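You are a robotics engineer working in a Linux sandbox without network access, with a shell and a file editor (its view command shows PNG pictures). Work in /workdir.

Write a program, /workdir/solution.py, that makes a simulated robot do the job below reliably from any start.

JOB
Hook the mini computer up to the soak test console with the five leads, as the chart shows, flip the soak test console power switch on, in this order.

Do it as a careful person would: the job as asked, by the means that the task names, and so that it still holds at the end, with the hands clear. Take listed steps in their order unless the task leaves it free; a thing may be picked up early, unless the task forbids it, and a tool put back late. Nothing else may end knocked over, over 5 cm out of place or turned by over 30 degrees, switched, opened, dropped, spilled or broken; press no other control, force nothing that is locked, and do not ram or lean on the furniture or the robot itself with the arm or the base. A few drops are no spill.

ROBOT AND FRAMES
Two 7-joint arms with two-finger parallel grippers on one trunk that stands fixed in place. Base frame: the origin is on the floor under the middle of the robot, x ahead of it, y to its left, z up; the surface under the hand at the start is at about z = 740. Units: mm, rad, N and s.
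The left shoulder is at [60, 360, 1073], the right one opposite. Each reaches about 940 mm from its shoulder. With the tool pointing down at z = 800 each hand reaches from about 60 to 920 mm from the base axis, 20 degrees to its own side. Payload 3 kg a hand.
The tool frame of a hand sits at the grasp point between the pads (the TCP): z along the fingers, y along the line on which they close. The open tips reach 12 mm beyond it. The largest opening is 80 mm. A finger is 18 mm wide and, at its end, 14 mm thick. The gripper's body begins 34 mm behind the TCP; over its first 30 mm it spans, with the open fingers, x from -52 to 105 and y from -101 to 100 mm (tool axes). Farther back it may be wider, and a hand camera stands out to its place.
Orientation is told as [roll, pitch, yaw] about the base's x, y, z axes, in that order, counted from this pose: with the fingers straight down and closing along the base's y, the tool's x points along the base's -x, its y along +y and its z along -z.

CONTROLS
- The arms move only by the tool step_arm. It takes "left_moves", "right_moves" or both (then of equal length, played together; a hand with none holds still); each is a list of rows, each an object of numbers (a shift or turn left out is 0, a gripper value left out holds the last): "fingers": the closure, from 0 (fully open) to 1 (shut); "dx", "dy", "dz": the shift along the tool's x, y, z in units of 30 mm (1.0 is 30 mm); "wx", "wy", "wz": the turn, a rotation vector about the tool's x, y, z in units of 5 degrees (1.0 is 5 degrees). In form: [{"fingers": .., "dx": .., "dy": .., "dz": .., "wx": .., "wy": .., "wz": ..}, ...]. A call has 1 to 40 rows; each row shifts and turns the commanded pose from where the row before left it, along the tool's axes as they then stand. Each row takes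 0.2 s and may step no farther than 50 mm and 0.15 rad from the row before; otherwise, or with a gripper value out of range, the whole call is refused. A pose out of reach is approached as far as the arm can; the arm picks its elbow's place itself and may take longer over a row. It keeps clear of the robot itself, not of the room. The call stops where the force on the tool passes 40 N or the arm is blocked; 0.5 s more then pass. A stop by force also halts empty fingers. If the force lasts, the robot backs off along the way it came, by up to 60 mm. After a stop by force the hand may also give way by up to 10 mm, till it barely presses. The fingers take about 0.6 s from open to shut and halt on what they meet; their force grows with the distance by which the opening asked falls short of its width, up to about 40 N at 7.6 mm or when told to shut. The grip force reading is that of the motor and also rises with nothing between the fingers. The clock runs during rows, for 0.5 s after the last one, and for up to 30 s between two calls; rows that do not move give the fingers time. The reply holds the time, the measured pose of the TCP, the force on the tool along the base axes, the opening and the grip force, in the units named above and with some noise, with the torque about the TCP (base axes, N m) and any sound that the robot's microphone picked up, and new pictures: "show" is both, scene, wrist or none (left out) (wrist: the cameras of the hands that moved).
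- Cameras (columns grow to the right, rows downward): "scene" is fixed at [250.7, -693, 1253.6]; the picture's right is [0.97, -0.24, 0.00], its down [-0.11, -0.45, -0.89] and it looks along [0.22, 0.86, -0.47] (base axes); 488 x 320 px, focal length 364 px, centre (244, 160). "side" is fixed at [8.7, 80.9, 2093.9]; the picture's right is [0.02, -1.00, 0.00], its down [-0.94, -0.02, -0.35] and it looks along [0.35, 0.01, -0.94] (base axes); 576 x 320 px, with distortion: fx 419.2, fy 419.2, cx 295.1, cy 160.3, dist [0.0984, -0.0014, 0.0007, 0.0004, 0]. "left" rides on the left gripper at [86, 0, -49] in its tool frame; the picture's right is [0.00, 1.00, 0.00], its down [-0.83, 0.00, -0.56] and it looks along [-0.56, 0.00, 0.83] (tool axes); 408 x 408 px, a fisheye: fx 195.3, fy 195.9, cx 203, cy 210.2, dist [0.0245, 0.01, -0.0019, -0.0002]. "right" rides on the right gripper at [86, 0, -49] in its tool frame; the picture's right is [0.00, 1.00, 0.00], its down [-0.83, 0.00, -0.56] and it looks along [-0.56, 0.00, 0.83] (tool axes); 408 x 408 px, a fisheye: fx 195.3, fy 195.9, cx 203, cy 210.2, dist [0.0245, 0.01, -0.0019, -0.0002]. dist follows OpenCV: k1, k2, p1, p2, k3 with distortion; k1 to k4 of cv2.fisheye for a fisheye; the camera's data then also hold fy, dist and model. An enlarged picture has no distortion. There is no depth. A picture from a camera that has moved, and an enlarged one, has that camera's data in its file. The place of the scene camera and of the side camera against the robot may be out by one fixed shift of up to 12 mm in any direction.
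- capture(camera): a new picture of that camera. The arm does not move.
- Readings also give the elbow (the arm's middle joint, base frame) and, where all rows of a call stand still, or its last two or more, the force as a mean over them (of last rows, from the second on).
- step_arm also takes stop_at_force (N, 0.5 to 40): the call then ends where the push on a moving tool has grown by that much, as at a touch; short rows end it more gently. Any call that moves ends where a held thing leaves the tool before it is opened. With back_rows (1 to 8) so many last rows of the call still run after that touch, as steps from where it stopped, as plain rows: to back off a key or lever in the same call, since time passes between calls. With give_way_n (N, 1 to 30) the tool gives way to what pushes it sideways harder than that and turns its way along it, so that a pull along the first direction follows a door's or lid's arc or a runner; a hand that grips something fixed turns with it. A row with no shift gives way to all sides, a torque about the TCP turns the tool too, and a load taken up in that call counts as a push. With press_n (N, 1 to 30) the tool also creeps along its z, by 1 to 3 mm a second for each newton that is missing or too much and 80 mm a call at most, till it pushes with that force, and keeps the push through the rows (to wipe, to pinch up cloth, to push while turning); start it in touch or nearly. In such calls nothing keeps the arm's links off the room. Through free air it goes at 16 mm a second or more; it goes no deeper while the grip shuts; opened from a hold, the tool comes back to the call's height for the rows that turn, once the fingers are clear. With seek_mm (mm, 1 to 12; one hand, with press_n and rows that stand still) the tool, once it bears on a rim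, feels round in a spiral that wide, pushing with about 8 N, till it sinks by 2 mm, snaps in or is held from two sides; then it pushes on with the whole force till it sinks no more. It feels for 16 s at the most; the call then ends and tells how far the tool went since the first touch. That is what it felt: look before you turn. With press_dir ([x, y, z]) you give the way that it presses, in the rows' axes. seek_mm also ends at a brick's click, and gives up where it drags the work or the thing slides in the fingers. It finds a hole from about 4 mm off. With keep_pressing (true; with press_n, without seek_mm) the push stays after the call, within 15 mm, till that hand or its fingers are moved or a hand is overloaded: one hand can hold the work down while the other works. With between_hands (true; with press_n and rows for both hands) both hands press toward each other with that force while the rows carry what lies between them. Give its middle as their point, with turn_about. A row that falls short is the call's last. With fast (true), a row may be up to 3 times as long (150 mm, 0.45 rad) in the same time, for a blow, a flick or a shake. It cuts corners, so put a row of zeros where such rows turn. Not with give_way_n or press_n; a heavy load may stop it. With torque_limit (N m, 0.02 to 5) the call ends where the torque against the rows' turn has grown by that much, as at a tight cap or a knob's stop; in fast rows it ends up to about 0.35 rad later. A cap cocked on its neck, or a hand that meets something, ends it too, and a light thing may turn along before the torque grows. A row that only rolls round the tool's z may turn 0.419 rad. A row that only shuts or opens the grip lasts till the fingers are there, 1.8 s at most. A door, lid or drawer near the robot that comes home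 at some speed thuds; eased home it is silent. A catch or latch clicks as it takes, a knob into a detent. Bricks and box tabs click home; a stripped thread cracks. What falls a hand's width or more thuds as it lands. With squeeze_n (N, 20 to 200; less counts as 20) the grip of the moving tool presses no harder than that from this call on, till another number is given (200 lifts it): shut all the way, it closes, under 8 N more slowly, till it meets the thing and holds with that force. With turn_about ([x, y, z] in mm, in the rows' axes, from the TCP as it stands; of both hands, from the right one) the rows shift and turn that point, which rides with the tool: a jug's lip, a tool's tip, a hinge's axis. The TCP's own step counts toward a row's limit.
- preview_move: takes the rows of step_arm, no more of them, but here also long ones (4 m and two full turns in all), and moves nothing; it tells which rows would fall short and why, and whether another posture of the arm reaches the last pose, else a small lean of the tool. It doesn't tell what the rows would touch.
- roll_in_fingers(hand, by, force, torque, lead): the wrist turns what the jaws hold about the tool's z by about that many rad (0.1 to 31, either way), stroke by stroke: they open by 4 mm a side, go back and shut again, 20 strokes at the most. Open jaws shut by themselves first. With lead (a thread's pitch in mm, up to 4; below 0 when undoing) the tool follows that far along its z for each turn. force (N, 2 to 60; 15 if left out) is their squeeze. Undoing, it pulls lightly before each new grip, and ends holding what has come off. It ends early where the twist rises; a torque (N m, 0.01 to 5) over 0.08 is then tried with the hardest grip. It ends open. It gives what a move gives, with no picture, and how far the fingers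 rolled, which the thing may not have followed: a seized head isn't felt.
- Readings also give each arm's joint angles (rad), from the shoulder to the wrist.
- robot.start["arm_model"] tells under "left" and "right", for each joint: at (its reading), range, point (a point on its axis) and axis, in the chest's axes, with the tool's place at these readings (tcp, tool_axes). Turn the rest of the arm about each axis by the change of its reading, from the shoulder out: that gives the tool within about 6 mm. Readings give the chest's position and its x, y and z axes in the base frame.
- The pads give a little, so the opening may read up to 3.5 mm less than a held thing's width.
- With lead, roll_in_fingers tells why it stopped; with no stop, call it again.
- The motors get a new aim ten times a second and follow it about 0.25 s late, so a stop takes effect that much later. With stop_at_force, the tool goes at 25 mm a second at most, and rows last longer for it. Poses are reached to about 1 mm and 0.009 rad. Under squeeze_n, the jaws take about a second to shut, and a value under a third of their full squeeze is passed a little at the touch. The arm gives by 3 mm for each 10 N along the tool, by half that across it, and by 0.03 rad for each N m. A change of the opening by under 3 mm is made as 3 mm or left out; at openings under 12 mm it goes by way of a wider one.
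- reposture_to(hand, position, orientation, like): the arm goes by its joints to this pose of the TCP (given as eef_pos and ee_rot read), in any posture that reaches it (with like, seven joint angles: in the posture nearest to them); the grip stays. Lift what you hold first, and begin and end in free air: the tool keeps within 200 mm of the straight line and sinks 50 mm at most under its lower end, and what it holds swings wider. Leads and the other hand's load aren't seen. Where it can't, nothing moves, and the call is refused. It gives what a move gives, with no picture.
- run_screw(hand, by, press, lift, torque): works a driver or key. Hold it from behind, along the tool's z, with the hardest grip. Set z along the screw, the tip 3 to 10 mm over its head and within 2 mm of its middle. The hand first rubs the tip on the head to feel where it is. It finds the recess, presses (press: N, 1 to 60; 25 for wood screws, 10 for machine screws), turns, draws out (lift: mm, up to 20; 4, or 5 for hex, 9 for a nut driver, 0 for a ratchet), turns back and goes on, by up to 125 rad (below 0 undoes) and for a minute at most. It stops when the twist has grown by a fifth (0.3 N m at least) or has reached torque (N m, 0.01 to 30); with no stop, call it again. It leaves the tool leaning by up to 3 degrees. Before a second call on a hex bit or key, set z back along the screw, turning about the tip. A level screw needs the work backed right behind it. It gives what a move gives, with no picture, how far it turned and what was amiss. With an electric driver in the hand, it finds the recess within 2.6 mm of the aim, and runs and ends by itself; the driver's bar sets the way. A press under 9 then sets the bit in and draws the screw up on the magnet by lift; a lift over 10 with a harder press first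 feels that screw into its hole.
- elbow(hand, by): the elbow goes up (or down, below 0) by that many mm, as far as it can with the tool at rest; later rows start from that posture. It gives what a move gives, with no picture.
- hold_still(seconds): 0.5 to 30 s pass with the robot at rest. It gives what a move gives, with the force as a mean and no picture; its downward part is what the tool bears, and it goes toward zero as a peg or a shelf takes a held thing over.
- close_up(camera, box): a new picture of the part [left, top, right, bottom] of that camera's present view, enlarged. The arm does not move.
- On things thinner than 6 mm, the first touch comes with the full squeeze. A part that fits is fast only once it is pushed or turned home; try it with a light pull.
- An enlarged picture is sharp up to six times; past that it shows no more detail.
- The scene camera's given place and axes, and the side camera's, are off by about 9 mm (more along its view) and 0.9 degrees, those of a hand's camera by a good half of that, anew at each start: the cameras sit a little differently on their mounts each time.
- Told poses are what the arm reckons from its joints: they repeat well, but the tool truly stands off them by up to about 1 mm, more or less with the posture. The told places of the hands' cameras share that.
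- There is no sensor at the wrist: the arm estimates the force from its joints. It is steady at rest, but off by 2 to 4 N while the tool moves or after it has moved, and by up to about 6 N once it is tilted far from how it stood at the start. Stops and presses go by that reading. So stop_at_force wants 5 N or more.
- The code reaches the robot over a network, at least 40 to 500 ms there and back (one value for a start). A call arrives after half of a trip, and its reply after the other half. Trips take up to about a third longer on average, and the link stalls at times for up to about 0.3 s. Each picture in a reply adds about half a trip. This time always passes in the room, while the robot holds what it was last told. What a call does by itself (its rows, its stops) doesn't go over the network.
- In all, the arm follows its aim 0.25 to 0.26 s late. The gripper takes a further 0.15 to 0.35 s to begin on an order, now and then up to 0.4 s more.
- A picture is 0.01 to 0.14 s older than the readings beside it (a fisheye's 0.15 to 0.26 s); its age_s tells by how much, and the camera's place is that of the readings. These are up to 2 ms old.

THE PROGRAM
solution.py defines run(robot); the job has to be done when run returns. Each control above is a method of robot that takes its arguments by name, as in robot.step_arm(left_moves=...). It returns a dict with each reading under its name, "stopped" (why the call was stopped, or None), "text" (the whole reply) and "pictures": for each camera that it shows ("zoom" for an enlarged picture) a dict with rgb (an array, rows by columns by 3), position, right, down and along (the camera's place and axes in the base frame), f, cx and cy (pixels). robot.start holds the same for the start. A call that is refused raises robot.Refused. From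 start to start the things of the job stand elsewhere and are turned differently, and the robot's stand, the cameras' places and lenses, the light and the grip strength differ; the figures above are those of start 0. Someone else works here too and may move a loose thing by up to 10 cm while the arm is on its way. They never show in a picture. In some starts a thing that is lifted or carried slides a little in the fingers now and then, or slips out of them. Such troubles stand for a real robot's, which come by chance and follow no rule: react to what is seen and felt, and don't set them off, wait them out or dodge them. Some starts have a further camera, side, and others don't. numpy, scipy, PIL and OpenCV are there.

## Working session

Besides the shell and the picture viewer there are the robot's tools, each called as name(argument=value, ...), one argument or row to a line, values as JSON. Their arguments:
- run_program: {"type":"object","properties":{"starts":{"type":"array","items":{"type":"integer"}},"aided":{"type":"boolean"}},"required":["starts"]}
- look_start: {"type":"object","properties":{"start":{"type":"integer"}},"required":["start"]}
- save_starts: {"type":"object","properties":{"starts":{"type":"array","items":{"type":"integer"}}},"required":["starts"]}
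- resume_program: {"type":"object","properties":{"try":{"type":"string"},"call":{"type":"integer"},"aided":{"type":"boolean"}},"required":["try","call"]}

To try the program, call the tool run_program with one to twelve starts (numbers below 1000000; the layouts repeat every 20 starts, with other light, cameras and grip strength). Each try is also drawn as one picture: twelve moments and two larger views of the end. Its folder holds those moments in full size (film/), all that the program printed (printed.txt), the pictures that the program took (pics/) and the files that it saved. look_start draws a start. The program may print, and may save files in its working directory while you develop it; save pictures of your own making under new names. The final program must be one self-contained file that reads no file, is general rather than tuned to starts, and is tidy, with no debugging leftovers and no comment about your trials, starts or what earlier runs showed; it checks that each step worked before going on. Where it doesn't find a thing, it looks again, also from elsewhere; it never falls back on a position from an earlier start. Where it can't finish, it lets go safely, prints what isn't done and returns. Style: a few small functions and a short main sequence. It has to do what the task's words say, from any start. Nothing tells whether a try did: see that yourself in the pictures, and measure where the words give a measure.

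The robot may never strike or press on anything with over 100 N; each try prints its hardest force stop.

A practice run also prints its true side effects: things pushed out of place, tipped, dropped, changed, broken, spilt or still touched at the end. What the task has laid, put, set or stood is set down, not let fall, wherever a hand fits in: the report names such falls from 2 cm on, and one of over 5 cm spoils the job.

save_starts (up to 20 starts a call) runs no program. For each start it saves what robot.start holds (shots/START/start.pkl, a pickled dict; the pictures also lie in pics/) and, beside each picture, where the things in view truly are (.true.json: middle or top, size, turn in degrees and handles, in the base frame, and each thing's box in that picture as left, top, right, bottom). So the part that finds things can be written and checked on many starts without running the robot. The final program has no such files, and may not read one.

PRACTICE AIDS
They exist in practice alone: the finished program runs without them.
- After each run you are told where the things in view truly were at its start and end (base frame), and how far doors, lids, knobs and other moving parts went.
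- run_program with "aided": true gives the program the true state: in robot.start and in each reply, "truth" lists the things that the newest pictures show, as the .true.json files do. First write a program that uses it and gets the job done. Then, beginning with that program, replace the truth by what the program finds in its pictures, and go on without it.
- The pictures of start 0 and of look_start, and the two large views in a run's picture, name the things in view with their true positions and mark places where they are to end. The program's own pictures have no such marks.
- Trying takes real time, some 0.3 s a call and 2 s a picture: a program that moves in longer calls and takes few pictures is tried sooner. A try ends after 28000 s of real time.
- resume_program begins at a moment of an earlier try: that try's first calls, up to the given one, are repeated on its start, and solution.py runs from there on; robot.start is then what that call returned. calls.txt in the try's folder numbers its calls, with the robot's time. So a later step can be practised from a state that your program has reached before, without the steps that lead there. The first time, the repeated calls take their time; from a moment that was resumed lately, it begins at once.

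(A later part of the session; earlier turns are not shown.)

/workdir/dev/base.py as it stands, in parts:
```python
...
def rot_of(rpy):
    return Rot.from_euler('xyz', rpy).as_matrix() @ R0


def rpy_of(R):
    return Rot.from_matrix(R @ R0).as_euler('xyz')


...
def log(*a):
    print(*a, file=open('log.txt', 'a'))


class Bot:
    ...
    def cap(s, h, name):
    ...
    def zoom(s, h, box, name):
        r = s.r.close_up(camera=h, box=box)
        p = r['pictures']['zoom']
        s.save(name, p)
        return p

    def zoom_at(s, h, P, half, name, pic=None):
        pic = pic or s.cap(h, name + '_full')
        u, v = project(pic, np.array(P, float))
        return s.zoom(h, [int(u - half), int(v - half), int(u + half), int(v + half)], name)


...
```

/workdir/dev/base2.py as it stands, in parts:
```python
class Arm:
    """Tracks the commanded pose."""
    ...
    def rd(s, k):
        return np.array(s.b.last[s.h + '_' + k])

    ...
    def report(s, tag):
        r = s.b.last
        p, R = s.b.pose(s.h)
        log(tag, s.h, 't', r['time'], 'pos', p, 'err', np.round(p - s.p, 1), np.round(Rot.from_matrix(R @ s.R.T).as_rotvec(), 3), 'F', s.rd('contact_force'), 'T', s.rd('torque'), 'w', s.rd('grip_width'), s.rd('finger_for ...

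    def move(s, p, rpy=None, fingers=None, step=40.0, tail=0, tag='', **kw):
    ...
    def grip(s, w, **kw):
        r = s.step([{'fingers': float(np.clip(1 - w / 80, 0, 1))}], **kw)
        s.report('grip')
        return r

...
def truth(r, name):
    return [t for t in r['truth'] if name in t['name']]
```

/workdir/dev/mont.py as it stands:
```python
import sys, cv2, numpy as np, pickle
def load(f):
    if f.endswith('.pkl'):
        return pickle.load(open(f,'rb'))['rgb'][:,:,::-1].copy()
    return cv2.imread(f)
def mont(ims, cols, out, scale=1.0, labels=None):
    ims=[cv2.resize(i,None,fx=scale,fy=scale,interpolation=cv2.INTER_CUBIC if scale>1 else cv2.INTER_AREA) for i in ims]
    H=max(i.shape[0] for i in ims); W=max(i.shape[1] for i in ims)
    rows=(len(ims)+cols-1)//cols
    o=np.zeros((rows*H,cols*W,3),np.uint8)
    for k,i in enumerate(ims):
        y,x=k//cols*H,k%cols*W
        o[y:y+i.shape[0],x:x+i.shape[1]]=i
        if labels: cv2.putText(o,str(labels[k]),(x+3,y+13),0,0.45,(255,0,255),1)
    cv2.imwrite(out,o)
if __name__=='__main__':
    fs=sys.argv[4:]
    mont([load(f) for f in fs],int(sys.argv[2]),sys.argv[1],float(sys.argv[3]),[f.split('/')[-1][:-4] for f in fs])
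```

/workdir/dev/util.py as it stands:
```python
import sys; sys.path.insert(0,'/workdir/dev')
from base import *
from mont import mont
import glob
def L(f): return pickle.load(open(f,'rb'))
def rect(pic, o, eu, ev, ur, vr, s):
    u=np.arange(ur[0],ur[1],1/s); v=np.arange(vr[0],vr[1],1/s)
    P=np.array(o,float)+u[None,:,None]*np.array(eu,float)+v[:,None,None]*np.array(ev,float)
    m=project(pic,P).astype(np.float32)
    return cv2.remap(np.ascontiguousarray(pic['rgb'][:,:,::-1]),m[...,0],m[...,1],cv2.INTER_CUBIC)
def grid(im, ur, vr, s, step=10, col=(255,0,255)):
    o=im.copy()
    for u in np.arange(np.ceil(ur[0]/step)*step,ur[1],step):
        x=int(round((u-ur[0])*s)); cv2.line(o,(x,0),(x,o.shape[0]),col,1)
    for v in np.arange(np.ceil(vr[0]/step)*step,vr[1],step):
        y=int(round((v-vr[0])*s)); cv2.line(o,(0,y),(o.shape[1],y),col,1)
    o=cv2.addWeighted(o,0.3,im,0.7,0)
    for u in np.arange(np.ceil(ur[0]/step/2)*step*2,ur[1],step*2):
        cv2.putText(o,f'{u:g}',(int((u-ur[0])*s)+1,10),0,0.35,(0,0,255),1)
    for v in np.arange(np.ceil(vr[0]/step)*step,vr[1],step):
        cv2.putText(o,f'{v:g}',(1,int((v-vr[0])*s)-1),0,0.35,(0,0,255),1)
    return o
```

View /workdir/v/a.png

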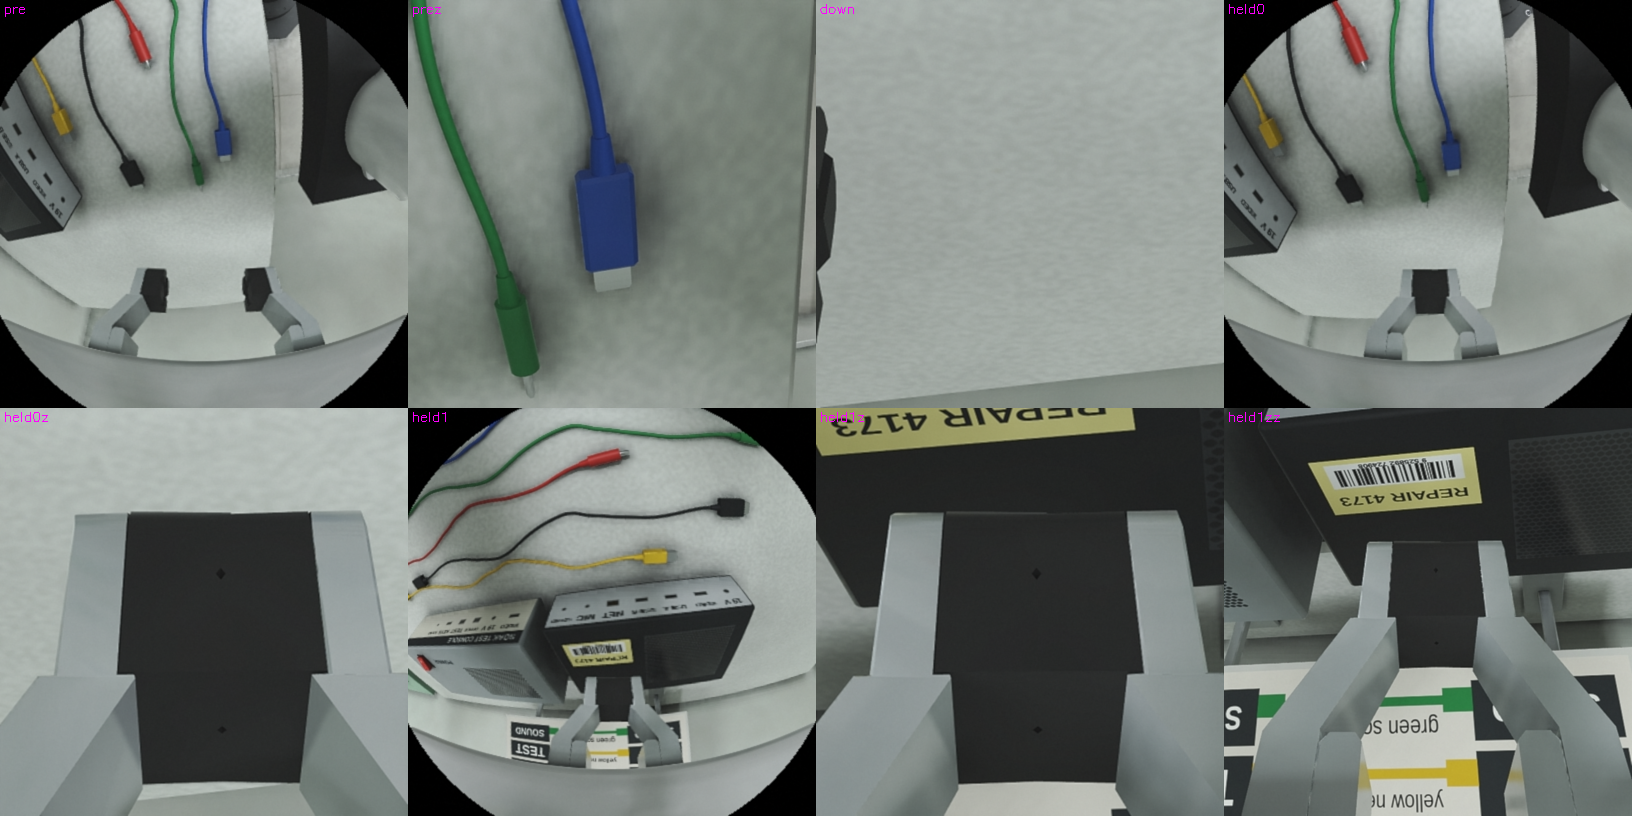

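```bash
cd /workdir
cat > dev/kin.py <<'EOF'
from util import *
st=L('/workdir/shots/0/start.pkl')
def fk(h,Q):
    m=st['arm_model'][h]; n=len(Q)
    R=np.tile(np.eye(3),(n,1,1)); t=np.tile(st['chest position'],(n,1)); pts=[];axs=[]
    for a,p,d in zip(np.array(m['axis']),np.array(m['point']),(Q-m['at']).T):
        pts.append(R@p+t); axs.append(R@a)
        R=R@Rot.from_rotvec(d[:,None]*a).as_matrix(); t=pts[-1]-R@p
    return R@m['tcp']+t, R@np.array(m['tool_axes']).T, np.stack(pts,1), np.stack(axs,1)
def solve(h,Q,P,A,iters,pull=0.05):
    lo,hi=np.array(st['arm_model'][h]['range']).T
    for i in range(iters):
        p,a,pts,axs=fk(h,Q)
        e=np.c_[(P-p)/300,Rot.from_matrix(A@a.transpose(0,2,1)).as_rotvec()]
        J=np.concatenate([np.cross(axs,p[:,None]-pts)/300,axs],2).transpose(0,2,1)
        g=pull*(np.exp((lo-Q)/0.25)-np.exp((Q-hi)/0.25))*10*(i<iters-3)
        dq=g+(J.transpose(0,2,1)@np.linalg.solve(J@J.transpose(0,2,1)+1e-3*np.eye(6),e[...,None]-J@g[...,None]))[...,0]
        Q=np.clip(Q+dq/np.maximum(1,np.abs(dq).max(1,keepdims=True)/0.4),lo,hi)
    return Q,np.abs(e).max(1)<3e-3,np.minimum(Q-lo,hi-Q).min(1),pts
if __name__=='__main__':
    np.set_printoptions(precision=2,suppress=True,linewidth=170)
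    rs=np.random.RandomState(0)
    for h,P,th,yaw in [('left',(260,380,755),.17,1.57),('left',(260,380,830),.17,1.57),('left',(260,380,755),0,1.57),('left',(270,250,755),.17,1.57),('left',(330,380,755),.17,1.57),('left',(440,380,790),.17,0),('left',(440,120,790),.17,0),('right',(260,-100,755),.17,-1.57),('right',(280,-230,755),.17,-1.57),('right',(400,-80,755),.17,-1.57),('right',(440,-150,790),.17,0),('right',(440,150,790),.17,0)]:
        print(h,P,th,yaw)
        lo,hi=np.array(st['arm_model'][h]['range']).T
        Q,ok,mg,pts=solve(h,rs.uniform(lo,hi,(300,7)),np.array(P,float),rot_of([0,-th,yaw]),120)
        ok&=pts[:,3,2]>1100
        seen=[]
        for i in np.argsort(-mg):
            if ok[i] and mg[i]>0.08 and not any(np.abs(Q[i]-s).max()<0.8 for s in seen):
                seen.append(Q[i]); print('   ',Q[i],mg[i].round(2),pts[i,3].round(),pts[i,4].round())
EOF
python3 dev/kin.py
```

```text
left (260, 380, 755) 0.17 1.57
    [ 0.31  0.32 -0.5   2.85 -2.32  0.02 -2.56] 0.19 [ 232.  346. 1350.] [309. 417. 971.]
    [ 0.91  0.43 -0.42  2.85  2.3   0.03 -0.21] 0.18 [ 209.  223. 1329.] [278. 260. 944.]
    [-2.71 -0.36  2.61  2.8  -2.53 -0.02 -2.26] 0.15 [ 239.  324. 1344.] [328. 400. 968.]
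left (260, 380, 830) 0.17 1.57
    [-0.08  0.08  0.41  2.86  2.48 -0.32 -0.6 ] 0.17 [ 165.  335. 1381.] [ 310.  273. 1022.]
    [ 1.45  0.38 -1.59  2.87 -2.43 -0.33 -2.39] 0.16 [ 156.  255. 1367.] [ 320.  408. 1045.]
    [-1.69 -0.38  1.55  2.87 -2.43 -0.33 -2.4 ] 0.16 [ 156.  254. 1367.] [ 320.  409. 1045.]
    [ 2.31 -0.15 -1.92  2.92  2.21 -0.38 -0.28] 0.12 [ 169.  364. 1381.] [ 284.  262. 1020.]
left (260, 380, 755) 0 1.57
    [-0.47  0.32  0.05  2.84 -2.36  0.02 -2.77] 0.2 [ 220.  437. 1347.] [292. 462. 962.]
    [ 0.35  0.31 -0.1   2.86  2.3   0.04 -0.48] 0.18 [ 228.  308. 1348.] [301. 302. 962.]
    [ 1.86 -0.38 -2.47  2.95 -2.02  0.26 -3.32] 0.08 [ 160.  515. 1343.] [244. 466. 962.]
left (270, 250, 755) 0.17 1.57
    [ 1.19  0.51 -0.77  2.68 -2.24 -0.25 -1.99] 0.32 [ 191.  189. 1319.] [350. 250. 965.]
    [ 0.65  0.44  0.2   2.68  2.23 -0.25  0.17] 0.32 [ 216.  221. 1324.] [255. 129. 944.]
    [-1.9  -0.53  2.31  2.71 -2.1  -0.27 -2.14] 0.31 [ 186.  184. 1318.] [344. 262. 967.]
    [ 1.98  0.57 -0.87  2.91  1.56  0.36  1.14] 0.12 [  32.  137. 1310.] [190. 179. 953.]
    [-0.51  0.33  0.71  2.91 -1.57  0.38 -2.97] 0.12 [ 228.  393. 1351.] [285. 300. 974.]
    [-2.67 -0.44 -2.74  2.74  1.95 -0.3   0.47] 0.12 [ 227.  238. 1326.] [230. 138. 946.]
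    [-0.95 -0.74  2.14  2.92  1.63  0.56  1.15] 0.12 [ -26.  119. 1276.] [190. 180. 953.]
    [ 2.09 -0.68 -2.02  2.92 -1.7   0.78 -3.01] 0.11 [ 236.  520. 1296.] [282. 301. 974.]
left (330, 380, 755) 0.17 1.57
    [ 0.6   0.48 -0.74  2.65 -2.19 -0.18 -2.6 ] 0.39 [ 257.  293. 1324.] [376. 419. 972.]
    [ 0.35  0.44 -0.02  2.66  2.13 -0.18 -0.24] 0.37 [ 256.  290. 1325.] [350. 261. 945.]
    [-2.51 -0.48  2.35  2.7  -2.   -0.18 -2.81] 0.34 [ 254.  292. 1327.] [358. 427. 973.]
    [ 1.25  0.55 -0.75  2.83  1.65  0.22  0.47] 0.2 [ 182.  173. 1311.] [290. 268. 946.]
    [-0.54  0.28  0.25  2.83 -1.65  0.23 -3.36] 0.2 [ 213.  427. 1354.] [311. 430. 974.]
    [-1.56 -0.78  2.16  2.85  1.72  0.5   0.53] 0.19 [ 127.  104. 1265.] [286. 270. 946.]
    [ 1.85 -0.47 -2.22  2.85 -1.72  0.53 -3.43] 0.19 [ 175.  522. 1332.] [305. 428. 973.]
left (440, 380, 790) 0.17 0
    [ 1.09  0.45 -0.85  2.66  1.57  0.28 -1.23] 0.37 [ 202.  223. 1333.] [376. 297. 989.]
    [-1.17  0.44  0.82  2.66 -1.56  0.25  1.11] 0.37 [ 189.  508. 1334.] [366. 459. 987.]
    [ 1.6  -0.76 -2.    2.67 -1.69  0.59  1.08] 0.37 [ 143.  599. 1279.] [364. 458. 987.]
    [-1.72 -0.75  2.    2.67  1.69  0.6  -1.2 ] 0.37 [ 170.  134. 1282.] [374. 298. 989.]
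    [ 0.17  0.28  0.02  2.7   1.25 -0.04 -1.06] 0.33 [ 225.  331. 1353.] [363. 303. 987.]
    [-0.4   0.43  0.54  2.45  2.14 -0.27 -2.09] 0.3 [ 256.  396. 1331.] [ 448.  304. 1001.]
    [ 0.43  0.46 -0.71  2.51 -1.85 -0.34  1.68] 0.24 [ 260.  328. 1329.] [415. 467. 996.]
    [ 2.46 -0.51 -2.29  2.53  1.75 -0.39 -1.73] 0.18 [ 255.  438. 1323.] [419. 293. 996.]
    [-2.54 -0.53  2.25  2.54 -1.7  -0.44  1.57] 0.14 [ 266.  296. 1318.] [405. 468. 994.]
left (440, 120, 790) 0.17 0
    [-1.2  -0.9   2.03  2.48  1.5   0.63 -0.37] 0.56 [  30.   81. 1241.] [324.  88. 980.]
    [ 1.92  0.86 -1.09  2.48  1.48  0.59 -0.37] 0.56 [  38.   86. 1250.] [324.  89. 980.]
    [-0.17  0.43  0.59  2.5  -1.22  0.31  1.53] 0.53 [ 259.  349. 1331.] [402. 208. 993.]
    [ 2.3  -1.04 -1.91  2.48 -1.68  0.96  1.63] 0.45 [ 309.  522. 1209.] [410. 208. 995.]
    [ 1.14  0.39 -0.42  2.6   0.54  0.07  0.22] 0.44 [ 170.  202. 1337.] [320. 139. 979.]
    [ 0.69  0.34 -0.17  2.6  -0.45  0.06  0.98] 0.43 [ 209.  255. 1344.] [357. 193. 986.]
    [ 1.07  0.64 -0.62  2.09 -2.49 -0.44 -3.15] 0.14 [ 218.  169. 1286.] [ 492.  121. 1009.]
    [-2.02 -0.66  2.46  2.11 -2.39 -0.46 -3.24] 0.12 [ 213.  163. 1284.] [ 491.  128. 1009.]
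    [ 0.38  0.59  0.39  2.11  2.36 -0.46 -1.75] 0.11 [ 271.  243. 1293.] [421.  33. 997.]
    [-2.78 -0.59 -2.73  2.11  2.34 -0.47 -1.73] 0.08 [ 272.  245. 1293.] [419.  33. 996.]
right (260, -100, 755) 0.17 -1.57
    [-0.47  0.82  1.11  2.67 -1.45  0.87 -2.78] 0.37 [ 322. -411. 1261.] [ 291. -146.  973.]
    [-0.67 -0.97  2.02  2.67  1.43  0.84  1.64] 0.37 [-115. -128. 1221.] [172. -71. 960.]
    [ 2.43  0.9  -1.09  2.67  1.39  0.77  1.65] 0.36 [ -98. -128. 1240.] [172. -72. 960.]
    [ 2.5  -1.15 -1.93  2.67 -1.61  1.19 -2.76] 0.36 [ 347. -477. 1177.] [ 292. -146.  973.]
    [-2.75 -0.34 -2.76  2.74 -0.88  0.32 -3.08] 0.1 [ 211. -265. 1346.] [ 265. -151.  974.]
right (280, -230, 755) 0.17 -1.57
    [ 1.25  0.56 -0.78  2.6  -2.27 -0.31 -1.88] 0.26 [ 183. -170. 1309.] [ 364. -221.  964.]
    [ 0.58  0.47  0.28  2.6   2.27 -0.31  0.13] 0.26 [ 228. -223. 1318.] [ 269. -109.  944.]
    [-1.84 -0.58  2.3   2.63 -2.16 -0.33 -2.  ] 0.24 [ 177. -164. 1306.] [ 360. -231.  965.]
    [-0.78  0.52  0.99  2.87 -1.57  0.59 -2.98] 0.17 [ 247. -449. 1326.] [ 294. -281.  974.]
    [-0.92 -0.8   2.11  2.87  1.58  0.62  1.22] 0.16 [ -40. -114. 1263.] [ 197. -165.  954.]
    [ 2.01  0.6  -0.9   2.88  1.48  0.39  1.24] 0.16 [  25. -134. 1306.] [ 197. -166.  954.]
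    [ 2.12 -0.77 -1.99  2.88 -1.67  0.87 -3.  ] 0.16 [ 253. -529. 1276.] [ 293. -281.  974.]
    [-2.24 -0.27  2.66  2.95 -0.96  0.04 -3.33] 0.08 [ 186. -263. 1358.] [ 264. -280.  974.]
right (400, -80, 755) 0.17 -1.57
    [-0.54  1.04  1.13  2.35 -1.43  1.08 -3.07] 0.57 [ 348. -446. 1202.] [ 406. -131.  974.]
    [-1.13 -1.04  2.06  2.36  1.26  0.85  1.52] 0.55 [   3.  -64. 1199.] [312. -41. 958.]
    [ 1.96  0.96 -1.04  2.37  1.19  0.78  1.55] 0.52 [  19.  -71. 1219.] [312. -43. 959.]
    [ 2.53 -1.2  -1.94  2.35 -1.52  1.22 -3.06] 0.33 [ 354. -473. 1161.] [ 407. -131.  974.]
right (440, -150, 790) 0.17 0
    [-1.23 -0.86  2.03  2.52  1.53  0.6  -0.46] 0.52 [  43.  -87. 1251.] [ 327. -111.  981.]
    [ 1.82  0.75 -1.03  2.52  1.45  0.49 -0.45] 0.51 [  68. -105. 1276.] [ 327. -112.  981.]
    [-0.35  0.44  0.68  2.54 -1.32  0.32  1.54] 0.5 [ 259. -377. 1332.] [ 402. -238.  994.]
    [ 2.22 -0.99 -1.92  2.52 -1.68  0.91  1.59] 0.48 [ 291. -537. 1222.] [ 407. -238.  994.]
    [ 0.51  0.32 -0.1   2.63 -0.7   0.06  1.11] 0.41 [ 218. -281. 1347.] [ 367. -229.  987.]
    [ 0.97  0.34 -0.34  2.66  0.37  0.02  0.28] 0.38 [ 185. -227. 1344.] [ 322. -175.  980.]
    [ 0.99  0.59 -0.59  2.15 -2.51 -0.4  -3.21] 0.18 [ 226. -190. 1297.] [ 491. -156. 1009.]
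    [-2.11 -0.61  2.49  2.17 -2.41 -0.41 -3.31] 0.17 [ 222. -184. 1295.] [ 490. -164. 1009.]
    [ 0.31  0.55  0.4   2.18  2.32 -0.43 -1.75] 0.15 [ 270. -259. 1302.] [421. -63. 997.]
right (440, 150, 790) 0.17 0
    [ 1.26  0.69 -0.31  1.94  0.12  0.45  0.92] 1.03 [ 164. -119. 1267.] [353.  80. 985.]
    [-1.27 -1.06  2.17  1.86  1.07  0.76  0.37] 0.67 [  38.  -55. 1187.] [324. 118. 980.]
    [-2.66 -0.74 -2.67  1.88 -0.82  0.62  1.52] 0.2 [ 279. -203. 1257.] [400.  62. 993.]
```

```bash
cd /workdir; cat >> dev/base2.py <<'EOF'


def fk(m, chest, Q):
    n = len(Q)
    R = np.tile(np.eye(3), (n, 1, 1)); t = np.tile(chest, (n, 1)); pts = []; axs = []
    for a, p, d in zip(np.array(m['axis']), np.array(m['point']), (Q - m['at']).T):
        pts.append(R @ p + t); axs.append(R @ a)
        R = R @ Rot.from_rotvec(d[:, None] * a).as_matrix(); t = pts[-1] - R @ p
    return R @ m['tcp'] + t, R @ np.array(m['tool_axes']).T, np.stack(pts, 1), np.stack(axs, 1)


def solve(m, chest, Q, P, A, iters, pull=0.5):
    lo, hi = np.array(m['range']).T
    for i in range(iters):
        p, a, pts, axs = fk(m, chest, Q)
        e = np.c_[(P - p) / 300, Rot.from_matrix(A @ a.transpose(0, 2, 1)).as_rotvec()]
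        J = np.concatenate([np.cross(axs, p[:, None] - pts) / 300, axs], 2).transpose(0, 2, 1)
        g = pull * (np.exp((lo - Q) / 0.25) - np.exp((Q - hi) / 0.25)) * (i < iters - 4)
        dq = g + (J.transpose(0, 2, 1) @ np.linalg.solve(J @ J.transpose(0, 2, 1) + 1e-3 * np.eye(6), e[..., None] - J @ g[..., None]))[..., 0]
        Q = np.clip(Q + dq / np.maximum(1, np.abs(dq).max(1, keepdims=True) / 0.4), lo, hi)
    return Q, np.abs(e).max(1) < 3e-3, np.minimum(Q - lo, hi - Q).min(1), pts


MODEL = {}


def jump(A, p, rpy, like, iters=30):
    m = MODEL[A.h]
    Q, ok, mg, _ = solve(m, MODEL['chest'], np.array([like], float), np.array(p, float), rot_of(rpy), iters)
    try:
        A.b.last = A.r.reposture_to(hand=A.h, position=[float(v) for v in p], orientation=[float(v) for v in rpy], like=[float(v) for v in Q[0]])
        A.p, A.R = np.array(p, float), rot_of(rpy)
        A.report(f'jump {np.round(Q[0], 2)} {ok[0]} {mg[0]:.2f}')
    except A.r.Refused as e:
        log('refused', np.round(Q[0], 2), e)


def chain(A, p, rpy):
    p0, r0 = A.p, rpy_of(A.R)
    p, rpy = np.array(p, float), np.array(rpy, float)
    n = int(max(1, np.ceil(np.linalg.norm(p - p0) / 80), np.ceil(np.abs(rpy - r0).max() / 0.55)))
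    for i in range(1, n + 1):
        jump(A, p0 + (p - p0) * i / n, r0 + (rpy - r0) * i / n, A.rd('joint angles'))
EOF
python3 - <<'EOF'
import pickle; m=pickle.load(open('/workdir/shots/0/start.pkl','rb'))['arm_model']
open('/workdir/dev/base2.py','a').write(f"\n\nMODEL.update({m!r}, chest=np.array([0, 0, 1073.]))\n")
EOF
cat dev/base.py dev/base2.py > solution.py; cat >> solution.py <<'EOF'


def run(robot):
    b = Bot(robot)
    A, B = Arm(b, 'left'), Arm(b, 'right')
    th = 0.17
    B.move([450, -350, 1100], [0, 0, 0])
    yaw = np.radians(87)
    A.move([400, 350, 950], [0, 0, 0], fingers=0.5)
    jump(A, [380, 360, 900], [0, -th, yaw], [0.35, 0.44, 0, 2.66, 2.13, -0.18, -0.24])
    chain(A, [291, 358, 810], [0, -th, yaw])
    A.move([291, 358, 800], tail=2)
    p = b.cap('left', 'pre')
    b.zoom_at('left', [291, 363, 745], 50, 'prez', p)
    for d in (0.5, 0.5, 0.5, -0.5, -0.5, -0.5, -0.5):
        A.move(A.p + [d, 0, 0], tag='small')
    A.move([291, 358, 760])
    A.move([291, 358, 745], stop_at_force=6, tag='table')
    A.move(A.p + [0, 0, 2], tag='up')
    b.zoom('left', [169, 250, 237, 318], 'down')
    A.grip(0)
    b.cap('left', 'held0')
    b.zoom('left', [169, 250, 237, 318], 'held0z')
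    A.move(A.p + [0, 0, 45])
    chain(A, [440, 261, 790], [0, -th, 0])
    b.last = robot.hold_still(seconds=0.5)
    A.report('still')
    p = b.cap('left', 'held1')
    b.zoom('left', [169, 250, 237, 318], 'held1z')
    b.zoom('left', [135, 215, 271, 351], 'held1zz')
    b.cap('scene', 'scene')
    b.cap('side', 'side')
    log(truth(robot.capture(camera='left'), 'blue usb plug'))
EOF
```

```text
(no output)
```

run_program(
  starts=[0],
  aided=true,
)

```text
start 0: the program ran to its end; ended at 29 s after 33 calls; force stops 0; side effects: wj blue lead a is still touched; picture: runs/007_start0/film.png
truly, at the start (base frame, mm): red power lead middle [367.0, 7.0, 742.0]; red power plug middle [347.0, 243.0, 746.0], turned 5.0 degrees; red power plug middle [387.0, -230.0, 746.0], turned -175.0 degrees; black video lead middle [413.0, 137.0, 742.0]; black video plug middle [408.0, 376.0, 745.0], turned 1.0 degrees; black video plug middle [417.0, -101.0, 745.0], turned -180.0 degrees; blue usb lead middle [278.0, 126.0, 742.0]; blue usb plug middle [291.0, 363.0, 745.0], turned -3.0 degrees; blue usb plug middle [264.0, -111.0, 745.0], turned 177.0 degrees; yellow network lead middle [447.0, 46.0, 742.0]; yellow network plug middle [463.0, 284.0, 746.0], turned -4.0 degrees; yellow network plug middle [430.0, -192.0, 746.0], turned 174.0 degrees; green sound lead middle [319.0, 161.0, 742.0]; green sound plug middle [328.0, 400.0, 745.0], turned -2.0 degrees; green sound plug middle [310.0, -78.0, 745.0], turned 178.0 degrees; soak test console power switch middle [522.0, -110.0, 839.0], turned to -0.0 degrees (shut 0.0, open 26.0)
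truly, at the end (base frame, mm): red power lead middle [367.0, 7.0, 742.0]; red power plug middle [347.0, 243.0, 746.0], turned 5.0 degrees; red power plug middle [387.0, -230.0, 746.0], turned -175.0 degrees; black video lead middle [413.0, 137.0, 742.0]; black video plug middle [408.0, 376.0, 745.0], turned 1.0 degrees; black video plug middle [417.0, -101.0, 745.0], turned -180.0 degrees; blue usb lead middle [302.0, 116.0, 750.0]; blue usb plug middle [445.0, 261.0, 780.0], turned -89.0 degrees; blue usb plug middle [264.0, -109.0, 745.0], turned 176.0 degrees; yellow network lead middle [447.0, 46.0, 742.0]; yellow network plug middle [463.0, 284.0, 746.0], turned -4.0 degrees; yellow network plug middle [430.0, -192.0, 746.0], turned 174.0 degrees; green sound lead middle [320.0, 161.0, 742.0]; green sound plug middle [310.0, -78.0, 746.0], turned 178.0 degrees; soak test console power switch middle [522.0, -110.0, 839.0], turned to -0.0 degrees (shut 0.0, open 26.0); black mini computer middle [578.0, 268.0, 777.0], turned -90.0 degrees
truly, parts that move: soak test console power switch turns from 0 (shut) to 26 (open) degrees: -0 at the start, -0 to -0 on the way, -0 at the end
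```

```bash
cd /workdir; R=$(ls -d runs/* | tail -1); cut -c1-500 $R/log.txt | sed 's/  */ /g'; cat $R/calls.txt | tail -1; python3 dev/mont.py v/a.png 4 1 $R/{pre,prez,down,held0,held0z,held1,held1z,held1zz}.pkl
```

```text
 right t 2.5 pos [ 450. -349.9 1100.3] err [0. 0.1 0.3] [-0.002 0.002 0. ] F [ 0.3 -0.3 -1. ] T [-0.01 0.07 -0.05] w 80.0 0.0 q [ 0.15 -0.51 -0.11 2.5 -0.06 1.15 0.08] None
 left t 4.1 pos [400. 350. 949.7] err [ 0. 0. -0.3] [0. 0. 0.] F [-2.5 -0.5 0. ] T [-0.05 -0.22 0.03] w 40.1 0.1 q [ 0.02 -0.44 0.01 2.87 0.01 0.71 0.02] None
jump [-0.69 0.21 0.94 2.45 2.59 -0.58 -0.92] False 0.00 left t 7.2 pos [379.6 360. 900.1] err [-0.4 0. 0.1] [-0.001 -0.003 -0.001] F [-0.7 -0.5 0.3] T [-0.07 -0.23 0.03] w 40.1 0.0 q [-1.06 -1.2 1.44 2.86 1.22 1.12 0.79] None
jump [-0.95 -1.02 1.56 2.99 1.32 0.91 0.83] True 0.04 left t 8.3 pos [335.5 359.1 854.7] err [ 0. 0.1 -0.3] [-0.001 -0.005 -0.002] F [-0.8 -1.8 1.9] T [-0.02 -0.32 -0.15] w 40.1 0.0 q [-0.94 -1. 1.55 3. 1.31 0.88 0.83] None
jump [-0.95 -0.81 1.77 3.04 1.53 0.67 0.79] False 0.00 left t 11.2 pos [291.3 358.3 810.1] err [0.3 0.3 0.1] [-0.001 0. -0.001] F [-0.9 -0.5 1.7] T [-0.07 -0.24 -0.11] w 40.1 0.0 q [-0.38 0.26 0.83 2.85 2.04 -0.39 -0.11] None
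 left t 12.3 pos [291.3 358.3 799.9] err [ 0.3 0.3 -0.1] [-0.001 0. -0.001] F [-3.4 0.9 1.1] T [-0.32 -0.47 -0.11] w 40.1 0.0 q [-0.3 0.28 0.76 2.87 1.92 -0.37 0.03] None
['stopped', 'text', 'taken', 'truth', 'pictures']
small left t 13.3 pos [291.3 358.3 800. ] err [-0.2 0.3 0. ] [-0.001 0. -0.001] F [-3.3 0.9 1.1] T [-0.32 -0.46 -0.11] w 40.1 0.0 q [-0.3 0.28 0.76 2.87 1.92 -0.37 0.03] None
small left t 14.0 pos [292.1 357.9 800. ] err [ 0.1 -0.1 0. ] [-0.001 0. -0.001] F [-3.2 0.9 1.2] T [-0.25 -0.51 -0.13] w 40.1 0.2 q [-0.3 0.28 0.76 2.87 1.93 -0.37 0.02] None
small left t 14.8 pos [292.1 357.9 800. ] err [-0.4 -0.1 0. ] [-0.001 0. -0.001] F [-3.3 1.1 1.1] T [-0.28 -0.52 -0.13] w 40.1 0.2 q [-0.3 0.28 0.76 2.87 1.92 -0.37 0.03] None
small left t 15.6 pos [292.1 357.9 800. ] err [ 0.1 -0.1 0. ] [-0.001 0. -0.001] F [-3.3 1.3 1.3] T [-0.3 -0.53 -0.13] w 40.1 0.1 q [-0.3 0.28 0.76 2.87 1.92 -0.37 0.02] None
small left t 16.3 pos [291.3 358.2 800. ] err [-0.2 0.2 0. ] [-0.001 0. -0.001] F [-2.5 1. 0.8] T [-0.31 -0.45 -0.12] w 40.1 0.0 q [-0.3 0.28 0.76 2.87 1.92 -0.37 0.03] None
small left t 17.1 pos [291.3 358.2 800. ] err [0.3 0.2 0. ] [-0.001 0. -0.001] F [-2.4 0.8 1.1] T [-0.3 -0.45 -0.12] w 40.1 0.0 q [-0.3 0.28 0.76 2.87 1.92 -0.37 0.03] None
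small left t 17.8 pos [290.3 358.4 799.9] err [-0.2 0.4 -0.1] [-0.001 0. -0.001] F [-2.3 0.9 0.4] T [-0.32 -0.43 -0.1 ] w 40.1 0.0 q [-0.29 0.28 0.76 2.87 1.92 -0.37 0.04] None
 left t 18.8 pos [290.2 357.7 760.4] err [-0.8 -0.3 0.4] [ 0.001 0.003 -0.002] F [-1.8 -1.4 1.3] T [ 0.03 -0.26 -0.03] w 40.1 0.1 q [-0.13 0.4 0.57 2.98 1.28 -0.39 0.68] None
table left t 20.0 pos [290.1 357.8 753.3] err [-0.9 -0.2 8.3] [-0.002 0.002 -0.001] F [-2.4 0.4 0.4] T [-0.2 -0.27 -0.06] w 40.1 0.1 q [-0.16 0.44 0.58 2.98 1.2 -0.43 0.74] stopped in row 1 (left hand): the force on the tool changed by as much as was asked; the commanded pose now lies on the row's line, as far along as the tool got
['time: 20.0', 'left_eef_pos: [290.1, 357.8, 753.3]'] ['chest axes: [[1.0, 0.0, 0.0001], [0.0, 1.0, 0.0], [-0.0001, 0.0, 1.0]]', "stopped in row 1 (left hand): the force on the tool changed by as much as was asked; the commanded pose now lies on the row's line, as far along as the tool got"]
up left t 20.8 pos [290.5 357.7 755.4] err [ 0.4 -0.1 0.1] [ 0.001 -0.002 -0. ] F [-1.5 0.9 0.1] T [-0.31 -0.23 -0.23] w 40.1 0.0 q [-0.15 0.43 0.58 2.98 1.22 -0.42 0.73] None
grip left t 22.0 pos [290.6 357.6 755.4] err [ 0.5 -0.2 0.1] [ 0.001 -0.002 -0. ] F [-1.6 0.8 0.1] T [-0.31 -0.24 -0.23] w 16.0 39.8 q [-0.15 0.43 0.58 2.98 1.22 -0.42 0.73] None
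 left t 23.1 pos [291. 358. 800.2] err [ 0.9 0.2 -0.1] [ 0.001 -0.002 -0. ] F [-1.1 -0.1 1.7] T [-0.06 -0.28 0. ] w 16.0 40.4 q [-0.23 0.26 0.7 2.86 1.96 -0.35 -0.01] None
jump [ 0.25 0.29 0.26 2.7 2.12 -0.28 -0.64] True 0.29 left t 24.7 pos [340.7 325.2 797. ] err [ 0.6 -0.3 0.1] [-0.001 -0.003 0.002] F [-2.3 -0.1 0.6] T [-0.1 -0.26 0.16] w 16.0 40.4 q [ 0.24 0.28 0.26 2.71 2.1 -0.28 -0.61] None
jump [ 0.24 0.35 0.26 2.56 2.14 -0.27 -1.18] True 0.31 left t 26.2 pos [390.5 293.5 793.1] err [ 0.5 0.2 -0.3] [-0.002 0.003 0.002] F [-0.9 1.3 -1.4] T [-0.27 -0.14 -0.03] w 16.0 40.3 q [ 0.15 0.35 0.35 2.58 2.05 -0.29 -1.09] None
jump [ 0.02 0.45 0.45 2.39 2.17 -0.32 -1.79] True 0.26 left t 27.7 pos [440.5 260.8 790.2] err [ 0.5 -0.2 0.2] [0.002 0.001 0.004] F [-0.7 -0.2 0.6] T [-0.15 -0.08 0.04] w 16.0 39.9 q [-0.02 0.46 0.5 2.4 2.11 -0.33 -1.74] None
still left t 28.8 pos [440.2 261. 790. ] err [0.2 0. 0. ] [0.002 0.001 0.005] F [-0.7 -0.5 0.4] T [-0.15 -0.09 0.05] w 16.0 40.0 q [-0.02 0.46 0.5 2.4 2.11 -0.33 -1.73] None
[{'name': 'blue usb plug', 'centre': [445.0, 261.0, 780.0], 'size': [17.0, 10.0, 49.0], 'yaw': -89.0, 'tilt': 90, 'foot_top_z': [775.0, 785.0]}, {'name': 'blue usb plug', 'centre': [264.0, -109.0, 745.0], 'size': [17.0, 10.0, 49.0], 'yaw': 176.0, 'tilt': 90, 'foot_top_z': [740.0, 750.0]}]
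33 29.2 s capture
```

View /workdir/v/a.png

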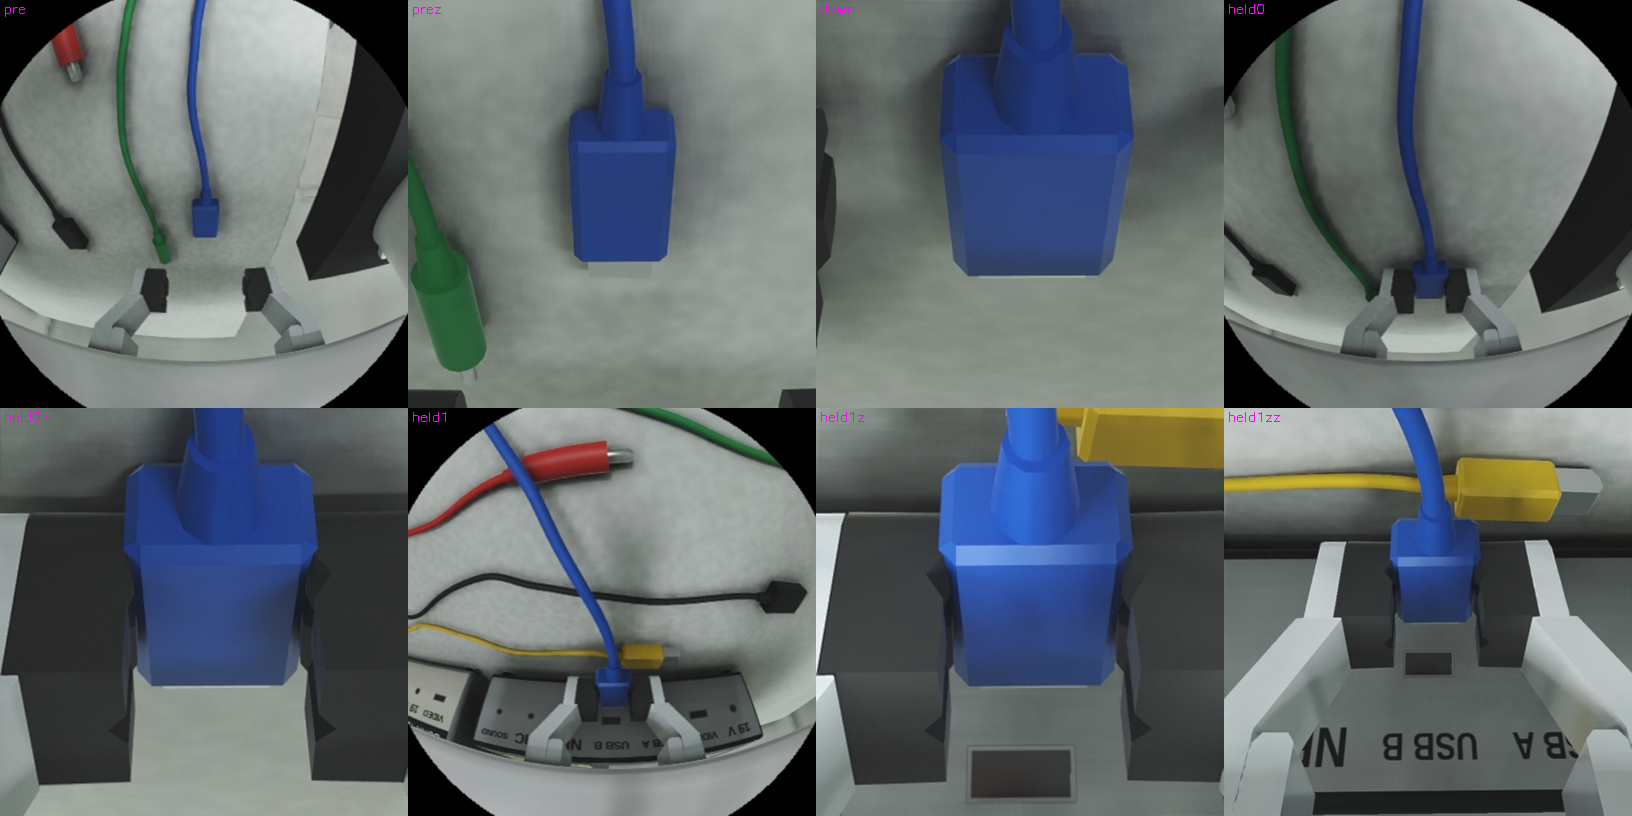

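```bash
cd /workdir; sed -i "s/            log(r\['text'\].split('\\\\n')\[:2\], r\['text'\].split('\\\\n')\[-2:\])/            pass/" dev/base2.py; sed -i "s/np.round(s.rd('joint angles'), 2), r\['stopped'\])/np.round(s.rd('joint angles'), 2), (r['stopped'] or '')[:90], [l for l in r['text'].split('\\\\n') if 'sound' in l or 'heard' in l or 'click' in l])/" dev/base2.py
cat dev/base.py dev/base2.py > solution.py; cat >> solution.py <<'EOF'


def run(robot):
    b = Bot(robot)
    b.last = robot.hold_still(seconds=0.5)
    A = Arm(b, 'left')
    A.p, A.R = np.array([440., 261, 790]), rot_of([0, -.17, 0])
    def tr():
        r = robot.capture(camera='left')
        log('    ', [(t['centre'], t['yaw'], t.get('tilt'), t.get('size')) for t in r['truth'] if 'computer' in t['name'] or ('blue usb plug' in t['name'] and t['centre'][1] > 100)])
    for dy, dz in [(0, 5), (3, 0), (2, 0), (1, 0), (-1, 0), (-2, 0), (0, 2.5), (0, 1.5), (0, 0.5), (0, -0.5), (0, -1.5)]:
        A.move([463, 261 + dy, 790 + dz], [0, -.17, 0])
        A.move([484, 261 + dy, 790 + dz], stop_at_force=6, tag=f'TRY {dy} {dz}')
    tr()
    A.move([463, 261, 790.5], [0, -.17, 0])
    for x in np.arange(467, 486, 1.5):
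        r = A.move([x, 261, 790.5], tail=2, tag=f'IN {x}')
        if r['stopped']:
            break
    tr()
    b.zoom('left', [169, 250, 237, 318], 'inz')
    b.zoom('left', [135, 215, 271, 351], 'inzz')
    A.move(A.p + [-1, 0, 0], tail=2, tag='back')
    A.grip(22)
    A.move(A.p + [0, 0, 30])
    tr()
    b.zoom('left', [135, 180, 271, 316], 'outzz')
EOF
```

```text
(no output)
```

resume_program(
  try="007_start0",
  call=33,
  aided=true,
)

```text
start 0: the program ran to its end; ended at 71 s after 46 calls; force stops 1, the hardest at 40 N; side effects: none; picture: runs/008_start0/film.png
truly, at the start (base frame, mm): red power lead middle [367.0, 7.0, 742.0]; red power plug middle [347.0, 243.0, 746.0], turned 5.0 degrees; red power plug middle [387.0, -230.0, 746.0], turned -175.0 degrees; black video lead middle [413.0, 137.0, 742.0]; black video plug middle [408.0, 376.0, 745.0], turned 1.0 degrees; black video plug middle [417.0, -101.0, 745.0], turned -180.0 degrees; blue usb lead middle [278.0, 126.0, 742.0]; blue usb plug middle [291.0, 363.0, 745.0], turned -3.0 degrees; blue usb plug middle [264.0, -111.0, 745.0], turned 177.0 degrees; yellow network lead middle [447.0, 46.0, 742.0]; yellow network plug middle [463.0, 284.0, 746.0], turned -4.0 degrees; yellow network plug middle [430.0, -192.0, 746.0], turned 174.0 degrees; green sound lead middle [319.0, 161.0, 742.0]; green sound plug middle [328.0, 400.0, 745.0], turned -2.0 degrees; green sound plug middle [310.0, -78.0, 745.0], turned 178.0 degrees; soak test console power switch middle [522.0, -110.0, 839.0], turned to -0.0 degrees (shut 0.0, open 26.0)
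truly, at the end (base frame, mm): red power lead middle [367.0, 7.0, 742.0]; red power plug middle [347.0, 243.0, 746.0], turned 5.0 degrees; red power plug middle [387.0, -230.0, 746.0], turned -175.0 degrees; black video lead middle [413.0, 137.0, 742.0]; black video plug middle [408.0, 376.0, 745.0], turned 1.0 degrees; black video plug middle [417.0, -101.0, 745.0], turned -180.0 degrees; blue usb lead middle [320.0, 110.0, 746.0]; blue usb plug middle [475.0, 260.0, 753.0], turned -73.0 degrees; blue usb plug middle [264.0, -109.0, 745.0], turned 177.0 degrees; yellow network lead middle [447.0, 46.0, 742.0]; yellow network plug middle [463.0, 284.0, 746.0], turned -4.0 degrees; yellow network plug middle [430.0, -192.0, 746.0], turned 174.0 degrees; green sound lead middle [319.0, 161.0, 742.0]; green sound plug middle [328.0, 400.0, 745.0], turned 0.0 degrees; green sound plug middle [310.0, -78.0, 746.0], turned 178.0 degrees; soak test console power switch middle [522.0, -110.0, 839.0], turned to -0.0 degrees (shut 0.0, open 26.0)
truly, parts that move: soak test console power switch turns from 0 (shut) to 26 (open) degrees: -0 at the start, -0 to -0 on the way, -0 at the end
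```

```bash
cd /workdir; R=$(ls -d runs/* | tail -1); grep -v '^ left' $R/log.txt | sed 's/  */ /g; s/ q \[[^]]*\]//; s/ T \[[^]]*\]//; s/stopped in row . (left hand): the force on the tool/S/' | cut -c1-230;  python3 dev/mont.py v/a.png 4 1 $R/{inz,inzz,outzz}.pkl
```

```text
TRY 0 5 left t 32.3 pos [468.4 261. 793.7] err [-15.6 0. -1.3] [0.002 0.004 0.005] F [-3.1 -0.6 -1.2] w 16.0 40.0 S changed by as much as was asked; the c []
TRY 3 0 left t 34.3 pos [468.8 264.5 791.2] err [-15.2 0.5 1.2] [ 0. -0.001 0. ] F [-4.4 -1.1 -0.5] w 16.0 39.4 S changed by as much as was asked; the c []
TRY 2 0 left t 36.2 pos [468.9 263.5 789.8] err [-15.1 0.5 -0.2] [ 0. -0.001 0. ] F [-3.7 2. 0.5] w 16.0 39.1 S changed by as much as was asked; the c []
TRY 1 0 left t 38.2 pos [468.9 261.5 789.8] err [-15.1 -0.5 -0.2] [ 0. -0.001 0. ] F [-2.5 0.9 0.9] w 16.0 40.6 S changed by as much as was asked; the c []
TRY -1 0 left t 40.2 pos [469.1 260. 790.5] err [-14.9 0. 0.5] [ 0. -0.001 0. ] F [-2.6 0. -1.5] w 16.0 40.2 S changed by as much as was asked; the c []
TRY -2 0 left t 42.1 pos [469. 258.7 789.4] err [-15. -0.3 -0.6] [ 0. -0.001 0. ] F [-2.1 0.9 0.3] w 16.0 40.1 S changed by as much as was asked; the c []
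TRY 0 2.5 left t 44.0 pos [468.8 260.9 793.4] err [-15.2 -0.1 0.9] [ 0. -0.003 0. ] F [-4.8 -0.7 6.8] w 16.0 39.8 S changed by as much as was asked; the c []
TRY 0 1.5 left t 46.0 pos [469.2 260.5 790.4] err [-14.8 -0.5 -1.1] [ 0. -0.001 0. ] F [-2.9 1.2 -1. ] w 16.0 40.1 S changed by as much as was asked; the c []
TRY 0 0.5 left t 48.0 pos [469.2 261.9 791.6] err [-14.8 0.9 1.1] [ 0.002 0.008 -0.009] F [-2.5 0.1 0.6] w 16.0 39.5 S changed by as much as was asked; the c []
TRY 0 -0.5 left t 49.9 pos [469.1 260.4 789.5] err [-14.9 -0.6 0. ] [ 0. -0.001 0. ] F [-2.2 0.5 0.7] w 16.0 39.8 S changed by as much as was asked; the c []
TRY 0 -1.5 left t 51.9 pos [469.2 261.4 788.1] err [-14.8 0.4 -0.4] [ 0. -0.001 0. ] F [-2.7 0.5 0.1] w 16.0 40.0 S changed by as much as was asked; the c []
 [([474.0, 261.0, 777.0], -90.0, 87, [17.0, 10.0, 49.0])]
IN 467.0 left t 53.9 pos [466.9 260.7 790.1] err [-0.1 -0.3 -0.4] [ 0. -0.001 0. ] F [-3.3 0.9 -0.2] w 16.0 40.2 []
IN 468.5 left t 55.0 pos [468.3 260.4 790.2] err [-0.2 -0.6 -0.3] [ 0. -0.001 0. ] F [-4.1 -0.1 -0.8] w 16.0 40.0 []
IN 470.0 left t 56.2 pos [469.1 260.6 790.4] err [-0.9 -0.4 -0.1] [0. 0. 0.] F [-7.3 -0.2 -0.6] w 16.0 40.3 []
IN 471.5 left t 57.3 pos [469.1 260.6 790.4] err [-2.4 -0.4 -0.1] [0.002 0.002 0.002] F [-9.8 0.9 -0.4] w 16.0 39.9 []
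IN 473.0 left t 58.5 pos [469.2 260.7 790.5] err [-3.8 -0.3 0. ] [ 0.002 0.006 -0.002] F [-15.5 0. 1.1] w 16.0 40.6 []
IN 474.5 left t 59.6 pos [469.2 260.7 790.5] err [-5.3 -0.3 0. ] [ 0.002 0.008 -0.002] F [-17.8 0.2 1.5] w 16.0 40.1 []
IN 476.0 left t 60.8 pos [469.3 260.7 790.6] err [-6.7 -0.3 0.1] [ 0.001 0.011 -0.002] F [-23.4 -0.7 2.9] w 16.0 39.7 []
IN 477.5 left t 62.0 pos [469.6 260.5 790.7] err [-7.9 -0.5 0.2] [0.001 0.011 0. ] F [-25.5 -0.6 3.1] w 16.0 40.2 []
IN 479.0 left t 63.1 pos [471.4 260.5 789. ] err [-7.6 -0.5 -1.5] [0.002 0.015 0.002] F [-24.9 -0.2 0.9] w 16.0 39.9 []
IN 480.5 left t 64.3 pos [471.4 260.5 789. ] err [-9.1 -0.5 -1.5] [-0. 0.015 0.002] F [-28.4 0.3 1.2] w 16.0 39.7 []
IN 482.0 left t 65.4 pos [471.5 260.5 789.1] err [-10.5 -0.5 -1.4] [-0. 0.018 0.002] F [-34.2 -0.2 2. ] w 16.0 39.7 []
IN 483.5 left t 66.6 pos [471.5 260.5 789.2] err [-12. -0.5 -1.3] [0.002 0.02 0.002] F [-36.8 0.1 2. ] w 16.0 39.6 []
IN 485.0 left t 67.6 pos [471.6 260.6 789. ] err [-13.4 -0.4 -1.5] [0.001 0.025 0.002] F [-7. -0.6 0.9] w 16.0 39.9 S passed its limit at 40 N (the readings []
 [([475.0, 261.0, 779.0], -90.0, 89, [17.0, 10.0, 49.0])]
back left t 69.0 pos [471.6 260.6 789. ] err [1. 0. 0.] [ 0. -0.003 0. ] F [-4. -0.3 0.2] w 16.0 40.3 []
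grip left t 70.4 pos [471.6 260.6 789. ] err [1. 0. 0.] [ 0. -0.003 0. ] F [-3.5 -0.4 0.6] w 22.0 0.1 []
 [([475.0, 260.0, 753.0], -73.0, 81, [17.0, 10.0, 49.0])]
```

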